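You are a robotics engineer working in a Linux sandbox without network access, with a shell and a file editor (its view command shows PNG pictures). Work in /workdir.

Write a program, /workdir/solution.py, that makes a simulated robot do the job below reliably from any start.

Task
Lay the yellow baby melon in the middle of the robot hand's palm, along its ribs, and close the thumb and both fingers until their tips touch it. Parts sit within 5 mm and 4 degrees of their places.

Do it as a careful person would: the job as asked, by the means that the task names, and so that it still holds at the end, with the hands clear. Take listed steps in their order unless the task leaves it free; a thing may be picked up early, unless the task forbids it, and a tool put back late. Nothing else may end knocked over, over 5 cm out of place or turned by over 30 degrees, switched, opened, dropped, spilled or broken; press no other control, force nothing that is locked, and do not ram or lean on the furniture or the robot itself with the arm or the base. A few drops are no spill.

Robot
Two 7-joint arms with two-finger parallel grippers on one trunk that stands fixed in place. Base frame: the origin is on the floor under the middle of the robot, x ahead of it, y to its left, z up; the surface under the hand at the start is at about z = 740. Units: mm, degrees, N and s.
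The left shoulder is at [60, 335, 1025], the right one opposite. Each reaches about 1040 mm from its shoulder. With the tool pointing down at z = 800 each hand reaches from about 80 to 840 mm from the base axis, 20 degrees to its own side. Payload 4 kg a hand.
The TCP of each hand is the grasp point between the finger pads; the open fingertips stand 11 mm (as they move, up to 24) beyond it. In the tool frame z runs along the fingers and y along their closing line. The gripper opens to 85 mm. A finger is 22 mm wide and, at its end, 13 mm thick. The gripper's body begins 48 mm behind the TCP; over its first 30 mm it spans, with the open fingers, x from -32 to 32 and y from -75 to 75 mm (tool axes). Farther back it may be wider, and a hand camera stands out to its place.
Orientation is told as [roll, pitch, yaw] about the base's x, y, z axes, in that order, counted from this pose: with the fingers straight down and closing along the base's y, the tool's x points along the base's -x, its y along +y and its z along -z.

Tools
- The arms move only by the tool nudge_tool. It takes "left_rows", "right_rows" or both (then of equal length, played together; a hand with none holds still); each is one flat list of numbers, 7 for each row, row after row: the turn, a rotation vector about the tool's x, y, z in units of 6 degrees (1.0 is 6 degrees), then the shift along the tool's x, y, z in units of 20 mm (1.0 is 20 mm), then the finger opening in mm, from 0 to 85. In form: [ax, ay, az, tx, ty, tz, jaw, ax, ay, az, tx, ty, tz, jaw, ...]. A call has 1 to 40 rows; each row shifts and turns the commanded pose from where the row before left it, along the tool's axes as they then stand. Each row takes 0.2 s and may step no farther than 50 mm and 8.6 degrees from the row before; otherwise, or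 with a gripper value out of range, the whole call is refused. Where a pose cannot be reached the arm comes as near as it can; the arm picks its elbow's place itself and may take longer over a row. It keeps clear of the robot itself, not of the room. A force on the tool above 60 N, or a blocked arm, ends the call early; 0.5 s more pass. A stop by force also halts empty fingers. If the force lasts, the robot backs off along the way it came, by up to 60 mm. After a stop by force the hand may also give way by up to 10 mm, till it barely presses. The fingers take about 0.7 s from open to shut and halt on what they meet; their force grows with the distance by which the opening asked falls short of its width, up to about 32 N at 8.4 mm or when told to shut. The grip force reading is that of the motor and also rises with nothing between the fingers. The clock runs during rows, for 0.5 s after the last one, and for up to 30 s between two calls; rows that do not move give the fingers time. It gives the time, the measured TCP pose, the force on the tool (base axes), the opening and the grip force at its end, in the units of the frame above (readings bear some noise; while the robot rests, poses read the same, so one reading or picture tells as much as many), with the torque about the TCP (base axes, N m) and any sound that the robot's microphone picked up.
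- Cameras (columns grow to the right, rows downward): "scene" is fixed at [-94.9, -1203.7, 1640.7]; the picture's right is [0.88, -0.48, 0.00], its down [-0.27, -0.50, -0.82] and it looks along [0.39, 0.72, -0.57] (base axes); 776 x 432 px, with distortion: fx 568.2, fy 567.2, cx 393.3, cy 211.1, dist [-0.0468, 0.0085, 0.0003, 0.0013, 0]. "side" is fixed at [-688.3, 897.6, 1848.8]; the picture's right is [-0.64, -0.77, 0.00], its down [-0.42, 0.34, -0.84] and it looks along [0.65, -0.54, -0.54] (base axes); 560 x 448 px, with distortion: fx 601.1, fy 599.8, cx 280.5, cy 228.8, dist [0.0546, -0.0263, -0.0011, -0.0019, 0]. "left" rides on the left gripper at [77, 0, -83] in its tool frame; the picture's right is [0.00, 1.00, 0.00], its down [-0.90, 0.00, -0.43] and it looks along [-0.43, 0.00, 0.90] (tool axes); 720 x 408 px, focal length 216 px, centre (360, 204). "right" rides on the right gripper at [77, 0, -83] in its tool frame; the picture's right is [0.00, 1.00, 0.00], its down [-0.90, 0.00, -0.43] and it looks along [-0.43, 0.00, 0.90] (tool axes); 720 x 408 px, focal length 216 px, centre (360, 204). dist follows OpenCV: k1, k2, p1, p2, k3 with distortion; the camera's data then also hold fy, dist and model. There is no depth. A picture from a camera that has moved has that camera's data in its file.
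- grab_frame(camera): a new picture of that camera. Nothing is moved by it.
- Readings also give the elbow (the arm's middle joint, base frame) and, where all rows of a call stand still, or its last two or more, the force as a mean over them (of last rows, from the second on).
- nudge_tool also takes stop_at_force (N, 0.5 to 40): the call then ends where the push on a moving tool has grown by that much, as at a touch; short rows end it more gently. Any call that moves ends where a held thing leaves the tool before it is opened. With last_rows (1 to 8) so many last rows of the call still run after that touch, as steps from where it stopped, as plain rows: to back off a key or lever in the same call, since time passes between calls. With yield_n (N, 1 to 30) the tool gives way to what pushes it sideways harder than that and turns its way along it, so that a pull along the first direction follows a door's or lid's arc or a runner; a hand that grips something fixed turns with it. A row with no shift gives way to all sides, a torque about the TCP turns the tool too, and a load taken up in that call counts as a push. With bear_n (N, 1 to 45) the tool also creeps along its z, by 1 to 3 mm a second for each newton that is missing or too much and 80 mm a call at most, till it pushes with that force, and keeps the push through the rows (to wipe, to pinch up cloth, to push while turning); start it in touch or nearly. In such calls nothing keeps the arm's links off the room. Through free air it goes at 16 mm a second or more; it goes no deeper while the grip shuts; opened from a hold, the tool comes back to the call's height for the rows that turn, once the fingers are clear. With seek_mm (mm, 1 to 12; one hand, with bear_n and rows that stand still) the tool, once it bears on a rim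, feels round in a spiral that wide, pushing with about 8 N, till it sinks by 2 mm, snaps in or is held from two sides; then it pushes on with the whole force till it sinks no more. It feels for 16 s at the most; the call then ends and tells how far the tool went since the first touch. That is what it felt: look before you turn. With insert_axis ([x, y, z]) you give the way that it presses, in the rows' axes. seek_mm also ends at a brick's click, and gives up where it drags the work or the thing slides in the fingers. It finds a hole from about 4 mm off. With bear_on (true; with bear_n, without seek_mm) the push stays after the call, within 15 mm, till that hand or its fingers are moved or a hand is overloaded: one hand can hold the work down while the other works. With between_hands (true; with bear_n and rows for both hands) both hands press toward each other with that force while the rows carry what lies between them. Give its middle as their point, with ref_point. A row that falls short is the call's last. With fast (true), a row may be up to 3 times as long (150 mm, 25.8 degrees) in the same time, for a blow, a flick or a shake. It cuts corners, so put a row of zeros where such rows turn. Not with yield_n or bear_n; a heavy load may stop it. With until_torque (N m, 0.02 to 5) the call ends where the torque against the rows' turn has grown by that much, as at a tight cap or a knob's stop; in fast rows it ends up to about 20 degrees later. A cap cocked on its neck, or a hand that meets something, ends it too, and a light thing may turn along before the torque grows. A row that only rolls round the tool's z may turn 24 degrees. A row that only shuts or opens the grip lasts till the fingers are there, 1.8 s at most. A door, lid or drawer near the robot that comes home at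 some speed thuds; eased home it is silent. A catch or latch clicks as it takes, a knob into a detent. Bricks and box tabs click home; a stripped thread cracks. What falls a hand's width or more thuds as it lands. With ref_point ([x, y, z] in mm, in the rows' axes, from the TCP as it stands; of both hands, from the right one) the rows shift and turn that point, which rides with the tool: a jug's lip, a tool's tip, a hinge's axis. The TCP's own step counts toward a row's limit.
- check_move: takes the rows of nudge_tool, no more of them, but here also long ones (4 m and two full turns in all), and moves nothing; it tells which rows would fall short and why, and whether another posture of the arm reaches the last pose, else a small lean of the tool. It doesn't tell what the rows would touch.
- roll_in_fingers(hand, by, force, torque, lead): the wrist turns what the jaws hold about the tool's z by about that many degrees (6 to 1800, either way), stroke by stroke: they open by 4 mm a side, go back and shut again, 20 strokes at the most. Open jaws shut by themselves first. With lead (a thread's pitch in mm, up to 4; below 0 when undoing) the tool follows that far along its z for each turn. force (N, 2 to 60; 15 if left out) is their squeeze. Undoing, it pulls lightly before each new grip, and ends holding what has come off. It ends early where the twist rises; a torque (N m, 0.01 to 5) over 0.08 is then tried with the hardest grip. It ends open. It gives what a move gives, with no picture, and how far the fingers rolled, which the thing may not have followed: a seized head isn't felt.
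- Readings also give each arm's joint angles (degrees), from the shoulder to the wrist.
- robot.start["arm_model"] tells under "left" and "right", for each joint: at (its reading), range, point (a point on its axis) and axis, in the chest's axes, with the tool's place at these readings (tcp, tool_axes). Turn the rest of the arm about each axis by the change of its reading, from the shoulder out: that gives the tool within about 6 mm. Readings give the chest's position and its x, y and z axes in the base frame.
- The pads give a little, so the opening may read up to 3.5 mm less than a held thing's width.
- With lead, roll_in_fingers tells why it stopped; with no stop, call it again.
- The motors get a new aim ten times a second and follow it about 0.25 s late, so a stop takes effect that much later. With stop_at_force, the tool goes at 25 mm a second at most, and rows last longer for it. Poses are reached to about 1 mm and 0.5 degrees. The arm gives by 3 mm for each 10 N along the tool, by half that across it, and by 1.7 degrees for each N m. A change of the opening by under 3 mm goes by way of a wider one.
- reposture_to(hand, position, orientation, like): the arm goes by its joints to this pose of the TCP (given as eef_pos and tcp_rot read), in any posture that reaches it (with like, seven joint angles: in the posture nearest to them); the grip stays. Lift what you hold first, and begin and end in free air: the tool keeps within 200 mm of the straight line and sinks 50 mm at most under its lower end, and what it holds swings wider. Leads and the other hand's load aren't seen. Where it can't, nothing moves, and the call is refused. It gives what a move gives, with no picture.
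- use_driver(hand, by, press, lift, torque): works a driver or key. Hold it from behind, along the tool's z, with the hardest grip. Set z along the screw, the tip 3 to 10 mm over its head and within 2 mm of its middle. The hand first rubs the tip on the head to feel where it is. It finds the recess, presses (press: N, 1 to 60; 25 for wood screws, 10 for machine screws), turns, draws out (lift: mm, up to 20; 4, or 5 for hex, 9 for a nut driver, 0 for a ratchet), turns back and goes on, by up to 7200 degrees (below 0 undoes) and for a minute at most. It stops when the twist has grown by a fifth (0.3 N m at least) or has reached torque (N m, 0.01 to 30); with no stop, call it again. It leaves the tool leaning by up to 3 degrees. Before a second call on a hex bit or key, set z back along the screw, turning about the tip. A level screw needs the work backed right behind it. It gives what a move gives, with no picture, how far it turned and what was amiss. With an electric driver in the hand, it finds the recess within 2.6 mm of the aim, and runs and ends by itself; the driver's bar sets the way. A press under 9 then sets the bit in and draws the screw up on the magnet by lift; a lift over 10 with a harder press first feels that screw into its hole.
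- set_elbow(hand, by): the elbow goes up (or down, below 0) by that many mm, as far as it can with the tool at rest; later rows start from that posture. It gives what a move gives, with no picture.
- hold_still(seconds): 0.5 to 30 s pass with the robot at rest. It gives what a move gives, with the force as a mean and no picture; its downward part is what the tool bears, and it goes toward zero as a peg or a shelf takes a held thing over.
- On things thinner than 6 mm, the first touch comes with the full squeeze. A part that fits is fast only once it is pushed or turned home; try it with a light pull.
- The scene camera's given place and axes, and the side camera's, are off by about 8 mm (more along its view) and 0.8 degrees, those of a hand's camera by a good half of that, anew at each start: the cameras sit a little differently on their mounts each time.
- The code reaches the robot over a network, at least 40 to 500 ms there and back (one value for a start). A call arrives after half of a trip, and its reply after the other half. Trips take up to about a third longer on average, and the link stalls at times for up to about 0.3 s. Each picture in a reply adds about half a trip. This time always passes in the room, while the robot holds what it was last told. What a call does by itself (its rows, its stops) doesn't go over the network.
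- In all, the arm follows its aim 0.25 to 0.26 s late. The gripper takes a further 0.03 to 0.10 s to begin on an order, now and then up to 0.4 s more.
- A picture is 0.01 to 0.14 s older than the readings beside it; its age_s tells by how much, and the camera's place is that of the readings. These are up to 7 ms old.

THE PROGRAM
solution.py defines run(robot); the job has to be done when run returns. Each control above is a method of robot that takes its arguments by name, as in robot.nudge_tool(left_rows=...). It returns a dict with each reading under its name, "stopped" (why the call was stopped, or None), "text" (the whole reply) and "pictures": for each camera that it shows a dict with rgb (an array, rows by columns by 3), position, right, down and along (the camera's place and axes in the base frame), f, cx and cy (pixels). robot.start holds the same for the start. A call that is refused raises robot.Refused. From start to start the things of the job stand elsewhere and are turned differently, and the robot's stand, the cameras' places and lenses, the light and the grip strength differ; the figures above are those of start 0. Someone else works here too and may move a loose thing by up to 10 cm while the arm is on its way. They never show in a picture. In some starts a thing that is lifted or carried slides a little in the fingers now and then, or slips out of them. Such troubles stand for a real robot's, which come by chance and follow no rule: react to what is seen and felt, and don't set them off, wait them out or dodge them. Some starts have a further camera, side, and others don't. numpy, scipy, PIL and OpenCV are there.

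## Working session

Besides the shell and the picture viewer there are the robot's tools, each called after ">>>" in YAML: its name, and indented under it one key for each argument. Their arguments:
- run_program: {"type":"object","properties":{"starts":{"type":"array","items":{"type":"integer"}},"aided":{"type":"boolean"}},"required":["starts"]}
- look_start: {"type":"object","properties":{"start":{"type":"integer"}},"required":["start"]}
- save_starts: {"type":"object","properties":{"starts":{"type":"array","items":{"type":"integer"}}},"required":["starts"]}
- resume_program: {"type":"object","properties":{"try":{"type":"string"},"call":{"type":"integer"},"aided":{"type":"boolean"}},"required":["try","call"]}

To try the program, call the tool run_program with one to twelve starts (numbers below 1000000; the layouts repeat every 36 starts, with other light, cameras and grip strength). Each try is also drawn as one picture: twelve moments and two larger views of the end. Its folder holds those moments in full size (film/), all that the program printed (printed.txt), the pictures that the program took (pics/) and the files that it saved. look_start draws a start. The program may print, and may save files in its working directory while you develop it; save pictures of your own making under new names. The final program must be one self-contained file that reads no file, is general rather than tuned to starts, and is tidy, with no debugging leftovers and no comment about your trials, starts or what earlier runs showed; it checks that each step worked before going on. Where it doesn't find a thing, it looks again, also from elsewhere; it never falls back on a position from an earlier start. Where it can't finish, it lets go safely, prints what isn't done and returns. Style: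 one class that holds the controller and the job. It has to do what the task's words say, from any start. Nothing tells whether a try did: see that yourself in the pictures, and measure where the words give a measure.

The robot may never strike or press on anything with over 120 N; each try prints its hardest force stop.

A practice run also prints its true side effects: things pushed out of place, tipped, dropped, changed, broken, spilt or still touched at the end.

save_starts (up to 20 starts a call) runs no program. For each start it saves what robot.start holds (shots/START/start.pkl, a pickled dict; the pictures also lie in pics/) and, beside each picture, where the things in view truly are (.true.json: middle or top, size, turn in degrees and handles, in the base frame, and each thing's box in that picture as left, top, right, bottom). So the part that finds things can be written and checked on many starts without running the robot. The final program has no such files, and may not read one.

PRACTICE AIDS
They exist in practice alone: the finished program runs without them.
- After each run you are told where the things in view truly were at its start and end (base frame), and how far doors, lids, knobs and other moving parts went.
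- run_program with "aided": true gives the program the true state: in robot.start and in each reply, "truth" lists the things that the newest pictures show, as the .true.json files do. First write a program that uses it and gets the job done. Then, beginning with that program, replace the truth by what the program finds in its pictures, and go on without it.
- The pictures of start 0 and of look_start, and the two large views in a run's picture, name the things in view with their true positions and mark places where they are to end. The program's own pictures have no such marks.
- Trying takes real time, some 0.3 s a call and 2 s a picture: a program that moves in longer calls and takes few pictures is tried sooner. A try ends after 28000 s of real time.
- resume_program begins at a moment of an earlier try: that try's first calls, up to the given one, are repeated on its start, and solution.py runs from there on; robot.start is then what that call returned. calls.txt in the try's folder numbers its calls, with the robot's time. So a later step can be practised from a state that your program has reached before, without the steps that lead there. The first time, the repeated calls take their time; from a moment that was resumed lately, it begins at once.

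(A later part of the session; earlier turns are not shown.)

View /workdir/runs/010_start0/film.png

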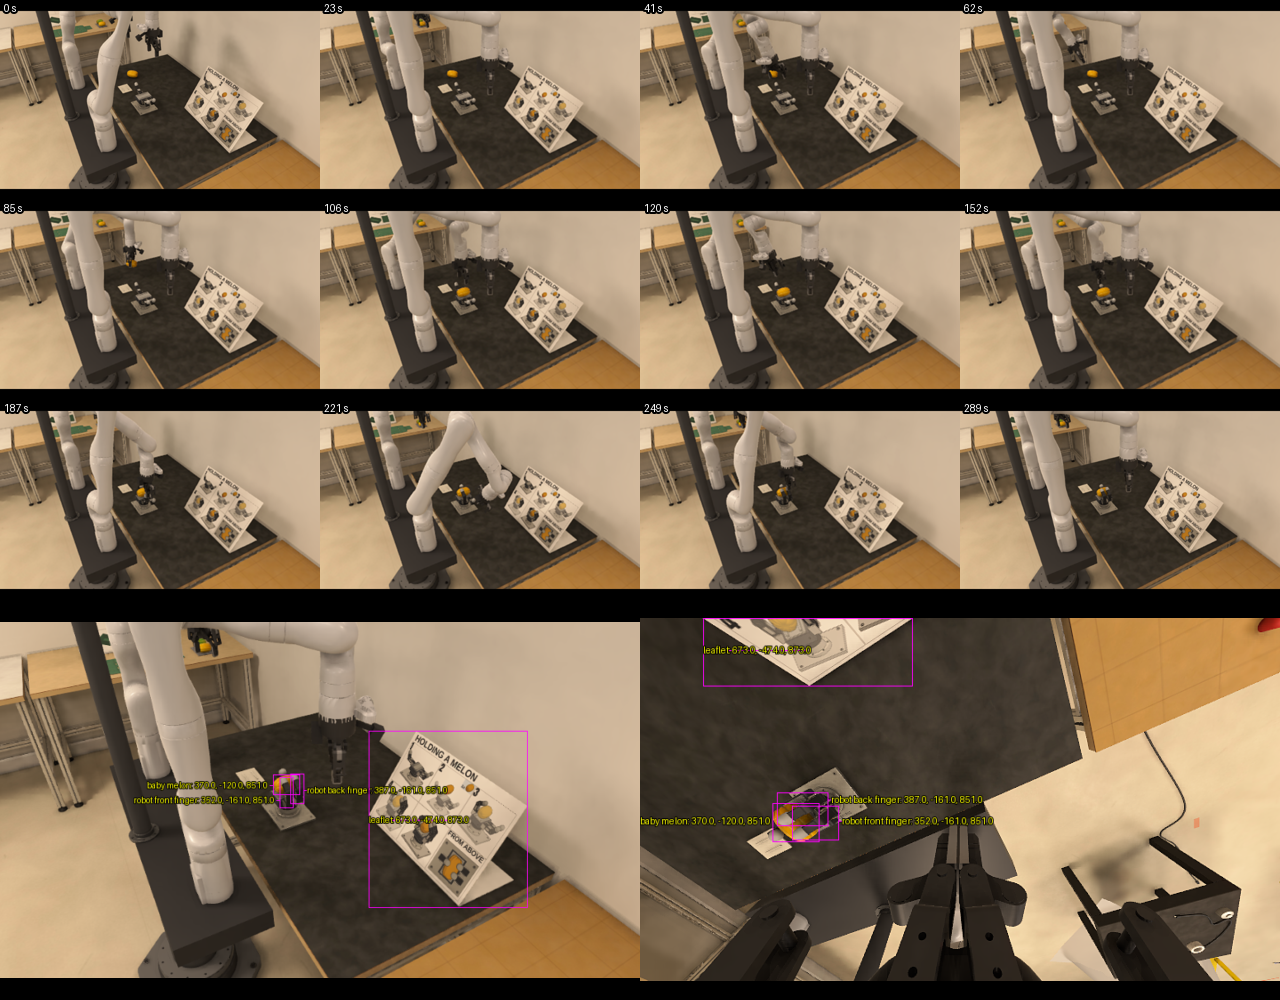

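```bash
cd /workdir; ls; wc main.py dev.py; cat main.py
```

```text
ba.py
dev.py
lib.py
main.py
mel.py
mont.py
o1.py
o2.py
o3.py
o4.py
o5.py
per.py
pics
runs
shots
shw.py
solution.py
start0
t1.py
t2.py
t3.py
t4.py
t5.py
t6.py
t7.py
t8.py
tab.py
v
zoom.py
  826  5082 42542 main.py
   58   324  2986 dev.py
  884  5406 45528 total
"""Lay the baby melon in the robot hand's palm, then close the thumb and both fingers on it.

Lengths are in mm and angles in degrees. A pose is (position, rotation matrix), a way is a list of
poses. The "rig" is the robot hand on its plate: its frame lies on the table under the middle of the
palm, with x along the ribs and y toward the thumb. A "digit" is its thumb or one of its fingers.
"""
from itertools import chain, product

import cv2
import numpy as np
from numpy.linalg import norm
from scipy.ndimage import map_coordinates
from scipy.optimize import least_squares
from scipy.spatial.transform import Rotation

HANDS = ("left", "right")
UP = np.array([0.0, 0.0, 1.0])
POINTING_DOWN = np.diag([-1.0, 1.0, -1.0])
TABLE = 740.0
WIDE, READY, SHUT = 85.0, 72.0, 0.0

MELON_HALF, MELON_RADIUS, MELON_POWER = 40.2, 26.5, 1.55
PAD, PLATE = (41.5, 27.0, 83.0), (60.0, 74.0, 9.0)
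SEAT = np.array([0.0, 0.0, 111.0])
DIGITS = {"thumb": (0.0, 1), "front finger": (-17.5, -1), "back finger": (17.5, -1)}
TIP_RADIUS = 12.0
TRAVEL_ROOM = 20.0


class MelonJob:
    """Controller, perception and steps of the job."""

    def __init__(self, robot):
        self.robot = robot
        self.state = robot.start
        self.jaw = dict.fromkeys(HANDS, WIDE)
        self.mounts = {}
        self.hand = None
        self.rig = None
        self.leaflet = None
        self.melon = None
        self.grip = None
        self.angles = dict.fromkeys(DIGITS, 0.0)
        self.undone = ["lay the melon in the palm"] + [f"close the {name}" for name in DIGITS]
        self.joints = robot.start["arm_model"]
        self.first_views = [self.view(name, picture) for name, picture in robot.start["pictures"].items()]

    # Geometry

    @staticmethod
    def turn(vector):
        return Rotation.from_rotvec(vector, degrees=True).as_matrix()

    @staticmethod
    def direction(azimuth, elevation=0.0):
        a, e = np.radians([azimuth, elevation])
        return np.array([np.cos(a) * np.cos(e), np.sin(a) * np.cos(e), np.sin(e)])

    def attitude(self, heading, up=UP):
        """Tool rotation with this heading whose wrist lies in the direction `up` from the TCP."""
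        up = up / norm(up)
        axis = np.cross(UP, up)
        swing = axis / max(norm(axis), 1e-9) * np.degrees(np.arctan2(norm(axis), up[2]))
        return self.turn(swing) @ self.turn(heading * UP) @ POINTING_DOWN

    def heading(self, rotation):
        twist = self.attitude(0, -rotation[:, 2]).T @ rotation
        return np.degrees(np.arctan2(twist[0, 1], twist[0, 0]))

    def to_world(self, place, points):
        return place[:3] + np.asarray(points) @ self.turn(place[3] * UP).T

    def to_local(self, place, points):
        return (points - place[:3]) @ self.turn(place[3] * UP)

    def digit(self, name, angle):
        """Pivot, knuckle and middle of the tip in the rig's frame."""
        x, side = DIGITS[name]
        pivot = np.array([x, side * 46.0, 76.0])
        knuckle = pivot + 41 * self.direction(side * 90, angle)
        return pivot, knuckle, knuckle + 38 * self.direction(side * 90, angle + 60)

    @staticmethod
    def box_distance(points, low, high):
        excess = np.maximum(np.array(low) - points, points - np.array(high))
        return norm(np.maximum(excess, 0), axis=-1) + np.minimum(excess.max(-1), 0)

    @staticmethod
    def rod_distance(points, a, b, radius):
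        along = np.clip((points - a) @ (b - a) / ((b - a) @ (b - a)), 0, 1)
        return norm(points - a - along[..., None] * (b - a), axis=-1) - radius

    def rig_distance(self, points):
        """Distance to the rig of points in its frame."""
        boxes = [((-60, -74, 0), PLATE), ((-38, -38, 0), (38, 38, 55)), ((-44, -31, 55), (44, 31, 83))]
        rods = []
        for name, angle in self.angles.items():
            pivot, knuckle, tip = self.digit(name, angle)
            boxes.append((pivot - [14, 14, 12], pivot + [14, 14, 11]))
            rods += [(pivot, knuckle, 13), (knuckle, tip, 13)]
        return np.min([self.box_distance(points, *box) for box in boxes]
                      + [self.rod_distance(points, *rod) for rod in rods], axis=0)

    def leaflet_distance(self, points):
        """Distance to the leaning leaflet, less a margin for its rough place."""
        if self.leaflet is None:
            return np.full(points.shape[:-1], np.inf)
        x, y, z = np.moveaxis(self.to_local(self.leaflet, points), -1, 0)
        return np.max([abs(x) - 210, z - 265, y - 97, 0.45 * z - 0.89 * (y + 96)], axis=0) - 15

    @staticmethod
    def gripper_balls(opening):
        """Balls (x, y, z, radius) in the tool frame that cover the gripper, its camera and the wrist."""
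        y = opening / 2 + 7.5
        z = np.sqrt(57.5 ** 2 - (y - 13.2) ** 2) - 77.5
        links = [((y - 1, z + 4), (y - 1, z + 38), 5, 6.5), ((y, z), (y + 18, z - 6.5), 6, 8),
                 ((y, z), (13, -77.5), 13, 7), ((69, -36), (69, -92), 6, 8)]
        balls = [(i * x, j * a, b, radius) for start, end, x, radius in links
                 for a, b in np.linspace(start, end, 6) for i in (-1, 1) for j in (-1, 1)]
        balls += [(0, 0, back, 46) for back in range(-92, -340, -30)]
        return np.array(balls + [(85, 0, -103, 32), (-45, 0, -88, 22), (55, 0, -175, 48)])

    def clearance(self, way, balls, around_melon=False):
        """Least room that the balls leave along the way to the table and what stands on it."""
        poses = way[:1] + self.steps(way[0], way[1:], 10, 4)
        points = np.array([position + balls[:, :3] @ rotation.T for position, rotation in poses])
        rooms = [points[..., 2] - TABLE, self.leaflet_distance(points)]
        if self.rig is not None:
            rooms.append(self.rig_distance(self.to_local(self.rig, points)))
        if around_melon and self.melon is not None:
            centre, axis = self.melon
            rooms.append(self.rod_distance(points, centre - 14 * axis, centre + 14 * axis, 28))
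        return (np.min(rooms, axis=0) - balls[:, 3]).min()

    @staticmethod
    def melon_balls(centre, axis):
        return np.array([[*(centre + along * axis), MELON_RADIUS] for along in (-14, 0, 14)])

    def tool_balls(self, hand):
        balls = self.gripper_balls(self.state[f"{hand}_opening"])
        if self.grip is not None and hand == self.hand:
            return np.vstack([balls, self.melon_balls(*self.grip["melon"])])
        return balls

    # Motion

    def pose(self, hand):
        angles = Rotation.from_euler("xyz", self.state[f"{hand}_tcp_rot"], degrees=True)
        return np.array(self.state[f"{hand}_eef_pos"], float), angles.as_matrix() @ POINTING_DOWN

    def shoulder(self, hand):
        return np.array(self.state["chest position"]) + self.joints[hand]["point"][1]

    def bearing(self, hand, point):
        x, y, _ = point - self.shoulder(hand)
        return np.degrees(np.arctan2(y, x))

    def wrist_twist(self, hand, pose):
        """The wrist's turn out of the middle of its range at this pose."""
        position, rotation = pose
        return (self.heading(rotation) - self.bearing(hand, position - 300 * rotation[:, 2])) % 360 - 180

    def steps(self, start, way, step, sweep):
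        """The way, cut into shifts of at most `step` and turns of at most `sweep`."""
        poses = []
        for (p, a), (q, b) in zip([start] + way, way):
            vector = Rotation.from_matrix(a.T @ b).as_rotvec(degrees=True)
            count = int(np.ceil(max(1, norm(q - p) / step, norm(vector) / sweep)))
            poses += [(p + (q - p) * k / count, a @ self.turn(vector * k / count)) for k in range(1, count + 1)]
        return poses

    def rows(self, hand, start, poses):
        return [[*(Rotation.from_matrix(a.T @ b).as_rotvec(degrees=True) / 6), *(a.T @ (q - p) / 20), self.jaw[hand]]
                for (p, a), (q, b) in zip([start] + poses, poses)]

    def play(self, hand, rows, **guards):
        """Run the rows; False if they were stopped."""
        for first in range(0, len(rows), 40):
            flat = [float(number) for row in rows[first:first + 40] for number in row]
            self.state = self.robot.nudge_tool(**{f"{hand}_rows": flat}, **guards)
            if self.state["stopped"]:
                return False
        return True

    def move(self, hand, way, step=30.0, start=None, still=0, **guards):
        """Follow the way; True if the tool arrived at its end."""
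        start = start or self.pose(hand)
        rows = self.rows(hand, start, self.steps(start, way, step, 8))
        if not self.play(hand, rows + [[0] * 6 + [self.jaw[hand]]] * still, **guards):
            return False
        position, rotation = self.pose(hand)
        error = np.degrees(Rotation.from_matrix(rotation.T @ way[-1][1]).magnitude())
        return norm(position - way[-1][0]) < 10 and error < 4

    def set_jaw(self, hand, opening):
        if opening != self.jaw[hand]:
            self.jaw[hand] = opening
            self.play(hand, [[0] * 6 + [opening]] * 4)

    def reachable(self, hand, way):
        start = self.pose(hand)
        rows = self.rows(hand, start, self.steps(start, way, 500, 60))
        reply = self.robot.check_move(**{f"{hand}_rows": [float(number) for row in rows for number in row]})
        return "would fall short" not in reply["text"]

    def route(self, hand, goal, height):
        """A way to the goal that crosses no lower than `height` and turns the wrist within its range."""
        start = self.pose(hand)
        ends = [np.r_[position[:2], max(position[2], TABLE + height)] for position, _ in (start, goal)]
        ups = [-start[1][:, 2], -goal[1][:, 2]]
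        model = self.joints[hand]
        sense = -np.sign(np.dot(model["axis"][6], model["tool_axes"][2]))
        first, last = self.heading(start[1]), self.heading(goal[1])
        swing = (self.wrist_twist(hand, goal) - sense * self.state[f"{hand}_joint angles"][6]
                 + self.bearing(hand, goal[0] + 300 * ups[1]) - self.bearing(hand, start[0] + 300 * ups[0]))
        last += 360 * round((first + swing - last) / 360)
        shares = np.linspace(0, 1, 2 + int(abs(last - first) / 45))
        return [(ends[0] + k * (ends[1] - ends[0]),
                 self.attitude(first + k * (last - first), ups[0] + k * (ups[1] - ups[0]))) for k in shares] + [goal]

    def travel(self, hand, ways):
        """Go to the beginning of the first way that is free and within reach, and return that way."""
        balls = self.tool_balls(hand)
        here = [self.pose(hand)]
        room = min(TRAVEL_ROOM, self.clearance(here, balls, True) - 1)
        for way in ways:
            if abs(self.wrist_twist(hand, way[0])) > 160:
                continue
            paths = (self.route(hand, way[0], height) for height in (0, 200, 240, 330))
            path = next((path for path in paths if self.clearance(here + path, balls, True) > room), None)
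            if path and self.reachable(hand, path + way[1:]):
                if self.move(hand, path, step=35 if self.grip is None else 20):
                    return way
                if self.state["stopped"]:
                    return None
                here = [self.pose(hand)]
        return None

    def from_above(self, pose, balls, least=0.0):
        """The lowest pose over this one, by at least `least`, that leaves room to travel."""
        for rise in np.arange(least, 300, 15):
            above = (pose[0] + rise * UP, pose[1])
            if self.clearance([above], balls, True) > TRAVEL_ROOM + 5:
                break
        return above

    def parking_pose(self, hand):
        shoulder = self.shoulder(hand)
        position = np.array([340.0, shoulder[1] + np.sign(shoulder[1]) * 140, TABLE + 360])
        return position, self.attitude(self.bearing(hand, position) + 180)

    def park(self, hand):
        goal = self.parking_pose(hand)
        if norm(self.pose(hand)[0] - goal[0]) > 20 and not self.travel(hand, [[goal]]):
            raise RuntimeError(f"the {hand} arm could not move out of the way")

    def make_room(self, hand):
        """Park the arm that is not to work."""
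        self.park(HANDS[1 - HANDS.index(hand)])

    def unwind(self, hand):
        """Bring the arm to its parking place with the elbow up and the wrist in the middle of its range."""
        position, rotation = self.pose(hand)
        self.move(hand, [(np.r_[min(position[0], 420), position[1], TABLE + 360], rotation)])
        position, rotation = self.parking_pose(hand)
        angles = Rotation.from_matrix(rotation @ POINTING_DOWN).as_euler("xyz", degrees=True)
        like = [self.bearing(hand, position) * self.joints[hand]["axis"][0][2], 0, 0, 95, 0, 85, 0]
        try:
            self.state = self.robot.reposture_to(hand=hand, position=position.tolist(), orientation=angles.tolist(),
                                                 like=[float(angle) for angle in like])
        except self.robot.Refused:
            self.park(hand)

    def nearer_hand(self, *points):
        return min(HANDS, key=lambda hand: max(norm((point - self.shoulder(hand))[:2]) for point in points))

    # Pictures

    def view(self, name, picture):
        """A picture with its camera, the last row that the gripper leaves free and the table's colour."""
        view = {"name": name, "rgb": picture["rgb"].astype(np.float32), "origin": np.array(picture["position"], float),
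                "axes": np.array([picture["right"], picture["down"], picture["along"]], float).T,
                "f": picture["f"], "middle": np.array([picture["cx"], picture["cy"]]) - 0.5,
                "last row": picture["rgb"].shape[0] - 2}
        if name in HANDS:
            position, rotation = self.pose(name)
            view["last row"] = self.project(view, position + rotation @ [12, 0, 16], np.zeros(6))[1]
        pixels = self.project(view, np.mgrid[260:720:15, -450:450:15, TABLE:TABLE + 1].reshape(3, -1).T)
        columns, rows = np.rint(pixels[self.inside(view, pixels)]).astype(int).T
        colours = view["rgb"][rows, columns] if len(rows) > 20 else view["rgb"][::8, ::8].reshape(-1, 3)
        view["table"] = np.median(colours[colours[:, 0] <= np.percentile(colours[:, 0], 70)], axis=0)
        return view

    def look(self, hand):
        return self.view(hand, self.robot.grab_frame(camera=hand)["pictures"][hand])

    def camera(self, view, mount=None):
        """Place and axes of the camera, corrected by how it sits on its mount."""
        if mount is None:
            mount = self.mounts.get(view["name"], np.zeros(6))
        return view["origin"] + view["axes"] @ mount[3:], view["axes"] @ self.turn(mount[:3])

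    def project(self, view, points, mount=None):
        origin, axes = self.camera(view, mount)
< truncated lines 338-561 >
...along = np.minimum(abs(normals @ axis), 1)
        return ((MELON_HALF * along) ** MELON_POWER
                + (MELON_RADIUS * np.sqrt(1 - along ** 2)) ** MELON_POWER) ** (1 / MELON_POWER)

    def fit_melon(self, views, spot, slope=None):
        """Middle and axis of the melon near the spot, or None. With a slope, that and the height count as known."""
        planes = np.vstack([self.tangent_planes(view, spot) for view in views])
        if len(planes) < (72 if slope is None else 36):
            return None

        def misses(x):
            return (planes[:, :3] @ x[:3] + self.melon_reach(planes[:, :3], self.direction(*x[3:])) - planes[:, 3]) / 0.7

        def residuals(x):
            miss = misses(x)
            hidden = np.sqrt(np.log1p(miss ** 2))
            known = [np.arctan(x[4] / 10) * 3] if slope is None else [x[2] - spot[2], x[4] - slope]
            return np.r_[np.where(miss > 0, hidden, miss / (1 + miss ** 2) ** 0.25), known]

        starts = [(yaw, slope or 0) for yaw in range(0, 360, 60)] + [(0, 80)]
        best = min((least_squares(residuals, np.r_[spot, start]) for start in starts), key=lambda fit: fit.cost).x
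        if (abs(misses(best)) < 2).mean() < 0.6 or best[2] < TABLE + MELON_RADIUS - 10:
            return None
        return best[:3], self.direction(*best[3:])

    def measure_melon(self, spot):
        """Look at the spot from close by and follow the melon till it is measured; False if it is not there."""
        for _ in range(4):
            hand = self.nearer_hand(spot, self.rig[:3])
            if norm((spot - self.shoulder(self.hand))[:2]) > 700 and hand != self.hand:
                if hand in self.mounts or self.measure_rig(hand):
                    self.hand = hand
            views = self.look_around(self.hand, spot)
            spots = [place for view in views[::-1] for _, place in self.sightings(view)]
            if not spots:
                return False
            nearest = min(norm(place - spot) for place in spots)
            seen = next(place for place in spots if norm(place - spot) < nearest + 100)
            self.melon = self.fit_melon(views, seen)
            if self.melon is not None and norm(self.melon[0] - spot) < 40:
                self.angles = {name: self.digit_angle(views, name) for name in DIGITS} if self.in_palm() else self.angles
                return True
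            spot = seen if self.melon is None else self.melon[0]
        return False

    def find_melon(self, views, hint=None):
        """Measure the melon: first at the hint, then where the pictures or a survey of the table show it."""
        if hint is not None and self.measure_melon(hint):
            return
        for group in chain([views], ([view] for view in self.survey())):
            spots = sorted((spot for view in group for spot in self.sightings(view)), key=lambda spot: spot[0])
            if any(self.measure_melon(place) for bright, place in spots[:2] if bright < 0.85):
                return
        raise RuntimeError("the melon was not found")

    def still_there(self):
        """Whether a new picture shows the melon where it was measured."""
        centre, axis = self.melon
        seen = self.fit_melon([self.look(self.hand)], centre, np.degrees(np.arcsin(axis[2])))
        return seen is not None and norm(seen[0] - centre) < 5 and norm(np.cross(seen[1], axis)) < 0.2

    def in_palm(self):
        return norm(self.to_local(self.rig, self.melon[0]) - SEAT) < 25

    def seated(self, shift, turn):
        """Whether the melon lies in the middle of the palm and along the ribs, within these limits."""
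        centre, axis = self.melon
        x, y, z = self.to_local(self.rig, centre) - SEAT
        along, across, rise = abs(axis @ self.turn(self.rig[3] * UP))
        return np.hypot(x, y) < shift and abs(z) < 6 and np.degrees(np.arctan2(across, along)) < turn and rise < 0.17

    def gap(self, name):
        """The distance between the digit's tip and the melon."""
        centre, axis = self.melon
        tip = self.to_world(self.rig, self.digit(name, self.angles[name])[2])
        normals = np.array([self.direction(a, e) for a in range(0, 360, 4) for e in range(-20, 90, 3)])
        return (normals @ (tip - centre) - self.melon_reach(normals, axis)).max() - TIP_RADIUS

    # Laying the melon

    def grasps(self):
        """Ways down to a grip across the melon that keep clear of everything else, the best first."""
        centre, axis = self.melon
        ready, holding = self.gripper_balls(READY), self.gripper_balls(2 * MELON_RADIUS)
        side = np.cross(UP, axis) / norm(np.cross(UP, axis))
        rated = []
        for toward, flip, lean, shift in product((1, -1), (1, -1), (0, 15, 25, 35, 45, 55, 65), (0, 8, 16)):
            up = self.turn(side * toward * lean) @ np.cross(axis, side)
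            if up[2] < 0.4 or (lean > 45 and shift == 0):
                continue
            rotation = np.column_stack([np.cross(flip * side, -up), flip * side, -up])
            position = centre + toward * shift * axis + 3 * UP
            lowest = (position[2] + holding[:48, :3] @ rotation[2] - holding[:48, 3]).min()
            position[2] += np.clip(self.rig[2] + 10 - lowest, 0, 6)
            melon = self.melon_balls(rotation.T @ (centre - position), rotation.T @ axis)
            way = [(position + 90 * up, rotation), (position, rotation)]
            way.insert(0, self.from_above(way[0], np.vstack([ready, melon])))
            lifted = [way[0], way[1], (position + 12 * up, rotation)]
            room = min(self.clearance(way, ready), self.clearance(way, holding), self.clearance(lifted, melon) + 4)
            if room > 2.5:
                twist = max(0, abs(self.wrist_twist(self.hand, way[0])) - 90)
                rated.append((lean / 10 + shift / 5 + max(0, 9 - room) + twist / 100, way))
        return [way for _, way in sorted(rated, key=lambda entry: entry[0])[:12]]

    def holding(self):
        return 42 < self.state[f"{self.hand}_opening"] < 62

    def back_out(self, hand, way):
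        """Return to the beginning of a way that the tool is somewhere along."""
        height = self.pose(hand)[0][2]
        return self.move(hand, [pose for pose in way[:0:-1] if pose[0][2] > height] + way[:1], step=12)

    def pick(self):
        """Grip the melon and lift it; False if it has moved or is not in the fingers."""
        hand = self.hand
        ways = self.grasps()
        self.set_jaw(hand, READY)
        way = self.travel(hand, ways)
        if way is None:
            raise RuntimeError("there is no free way to grip the melon")
        if not (self.move(hand, way[:2], step=8, stop_at_force=8) and self.still_there()
                and self.move(hand, way[1:], step=5, stop_at_force=4) and self.still_there()):
            self.back_out(hand, way)
            return False
        centre, axis = self.melon
        position, rotation = self.pose(hand)
        self.set_jaw(hand, SHUT)
        if not self.holding():
            self.set_jaw(hand, READY)
            self.back_out(hand, way)
            return False
        centre, axis = rotation.T @ (centre - position) * [1, 0, 1], rotation.T @ axis * [1, 0, 1]
        self.grip = {"melon": (centre, axis / norm(axis)), "way": way}
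        self.melon = None
        self.move(hand, way[1::-1], step=10)
        return self.holding()

    def set_down(self, pose):
        """Lower the held melon toward the pose till it rests, open the fingers and rise."""
        hand = self.hand
        position, rotation = pose
        if self.move(hand, [(position + 24 * UP, rotation)], step=5, stop_at_force=5):
            self.move(hand, [(position + 22 * UP, rotation)], step=2)
        heights = []
        while self.holding() and len(heights) < 4:
            self.move(hand, [(position - 10 * UP, rotation)], step=1, stop_at_force=3)
            heights.append(self.pose(hand)[0][2] - position[2])
            if heights[-1] < 3 or (len(heights) > 1 and heights[-2] - heights[-1] < 1.5):
                break
        self.grip = None
        self.set_jaw(hand, READY)
        self.move(hand, [(self.pose(hand)[0] + 90 * UP, rotation)], step=10)

    def lay(self):
        """Carry the melon to the palm and lay it there; False if it was lost on the way."""
        hand = self.hand
        centre, axis = self.grip["melon"]
        held = np.column_stack([axis, [0, 1, 0], np.cross(axis, [0, 1, 0])])
        held *= [1, 1, 1] if held[2, 2] < 0 else [-1, 1, -1]
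        balls = self.tool_balls(hand)
        ways = []
        for yaw in (self.rig[3], self.rig[3] + 180):
            rotation = self.turn(yaw * UP) @ held.T
            goal = (self.to_world(self.rig, SEAT) - rotation @ centre, rotation)
            ways.append([self.from_above(goal, balls, 45), goal])
        ways.sort(key=lambda way: abs(self.wrist_twist(hand, way[0])) - 500 * way[0][1][0, 2])
        way = self.travel(hand, ways)
        if not self.holding():
            return False
        if way is None:
            raise RuntimeError("there is no free way to the palm")
        self.set_down(way[-1])
        return True

    def seat_melon(self):
        """Pick and lay the melon till it is seen to lie right."""
        self.find_melon(self.first_views)
        for attempt in range(12):
            if self.seated(*((2.2, 2.2) if attempt < 3 else (3.5, 3.2))):
                return
            spot = self.melon[0]
            if self.pick() and self.lay():
                spot = self.to_world(self.rig, SEAT)
            elif self.grip is not None:
                self.grip = None
                position, rotation = self.pose(self.hand)
                spot = np.r_[position[:2], TABLE + MELON_RADIUS]
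                self.move(self.hand, [(np.r_[position[:2], max(position[2], TABLE + 190)], rotation)], step=10, still=8)
            self.melon = None
            self.find_melon([], spot)
        raise RuntimeError("the melon does not lie right")

    # Closing the digits

    def push_pose(self, name, angle, heading, gap=0.0):
        """Pose at which the flank of the shut gripper meets the back of the digit's tip."""
        side = DIGITS[name][1]
        lean = max(0.0, 40 - angle * 40 / 45)
        _, knuckle, tip = self.digit(name, angle)
        contact = tip - 4 * (tip - knuckle) / 38 + (TIP_RADIUS + gap) * self.direction(side * 90, angle - 30)
        up = self.direction(side * 90, 90 - lean)
        position = contact + 24 * up + 13 * self.direction(side * 90, -lean)
        return self.to_world(self.rig, position), self.turn(self.rig[3] * UP) @ self.attitude(heading, up)

    def close_digit(self, name):
        """Push the digit round till the melon stops it, and draw back."""
        begin = max(0.0, self.angles[name] - 15)
        outward = self.direction(self.rig[3] + DIGITS[name][1] * 90)
        swept = np.append(np.arange(begin, 75, 3), max(begin, 75))
        balls = self.gripper_balls(SHUT)
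        ways = []
        for heading in (180, 0):
            behind = self.push_pose(name, begin, heading, 12)
            beside = (behind[0] + 25 * outward + 40 * UP, behind[1])
            ways.append([self.from_above(beside, balls), beside, behind]
                        + [self.push_pose(name, angle, heading) for angle in (begin, max(begin, 45), 90)])
        position, rotation = ways[0][2]
        wrist = position - 300 * rotation[:, 2]
        for hand in sorted(HANDS, key=lambda hand: norm(wrist - self.shoulder(hand))):
            self.make_room(hand)
            self.set_jaw(hand, SHUT)
            way = self.travel(hand, ways)
            if way is not None:
                break
        else:
            raise RuntimeError(f"the {name} is out of reach")
        heading = 180 if way is ways[0] else 0
        self.move(hand, way[1:2], step=15)
        poses = [self.push_pose(name, angle, heading) for angle in swept]
        angle = swept[-1]
        if self.move(hand, way[2:3] + poses, step=5, stop_at_force=12):
            while angle < 98 and not self.resisted(hand, outward):
                start = self.push_pose(name, angle, heading)
                angle += 1
                self.move(hand, [self.push_pose(name, angle, heading)], start=start, still=4)
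        else:
            angle = swept[np.argmin([norm(pose[0] - self.pose(hand)[0]) for pose in poses])]
        self.angles[name] = max(0.0, angle - 5)
        clear = self.push_pose(name, angle, heading, 18)
        self.move(hand, [clear, self.from_above((clear[0] + 10 * outward, clear[1]), balls, 15)], step=6)

    def resisted(self, hand, outward):
        """Whether the tool is pushed outward harder than a free digit would, by two readings."""
        if np.dot(self.state[f"{hand}_contact_force"], outward) < 2.5:
            return False
        self.state = self.robot.hold_still(seconds=0.8)
        return np.dot(self.state[f"{hand}_contact_force"], outward) > 2.5

    def close_hand(self):
        """Close the thumb, then the fingers, till pictures show each tip on the melon."""
        apart = list(DIGITS)
        for _ in range(4):
            for name in apart:
                self.close_digit(name)
            if not self.measure_melon(self.to_world(self.rig, SEAT)) or not self.seated(4.5, 4):
                self.undone.insert(0, "keep the melon in the middle of the palm")
                raise RuntimeError("the melon is not seen in its place")
            apart = [name for name in DIGITS if self.gap(name) > 2.5]
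            self.undone = [f"close the {name}" for name in apart]
            if not apart:
                return
        raise RuntimeError("not every tip stays on the melon")

    # The job

    def withdraw(self):
        """Put down whatever is still held and take both hands away."""
        if self.grip is not None and self.holding():
            way = self.grip["way"]
            if self.travel(self.hand, [way]):
                self.move(self.hand, way[1:2], step=8, stop_at_force=8)
                self.set_down(way[-1])
            else:
                position, rotation = self.pose(self.hand)
                self.set_down((np.r_[position[:2], TABLE + MELON_RADIUS + 5], rotation))
        for hand in HANDS:
            self.park(hand)

    def run(self):
        try:
            self.find_leaflet()
            for hand in HANDS:
                self.unwind(hand)
            self.find_rig()
            self.seat_melon()
            self.undone.pop(0)
            self.close_hand()
        except (RuntimeError, self.robot.Refused) as trouble:
            print(f"Stopped: {trouble}. Not done: {', '.join(self.undone)}.")
        try:
            self.withdraw()
        except (RuntimeError, self.robot.Refused) as trouble:
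            print(f"The hands are not parked: {trouble}.")
        if not self.undone:
            print("The melon lies in the palm, and the thumb and both fingers touch it.")


def run(robot):
    MelonJob(robot).run()
```

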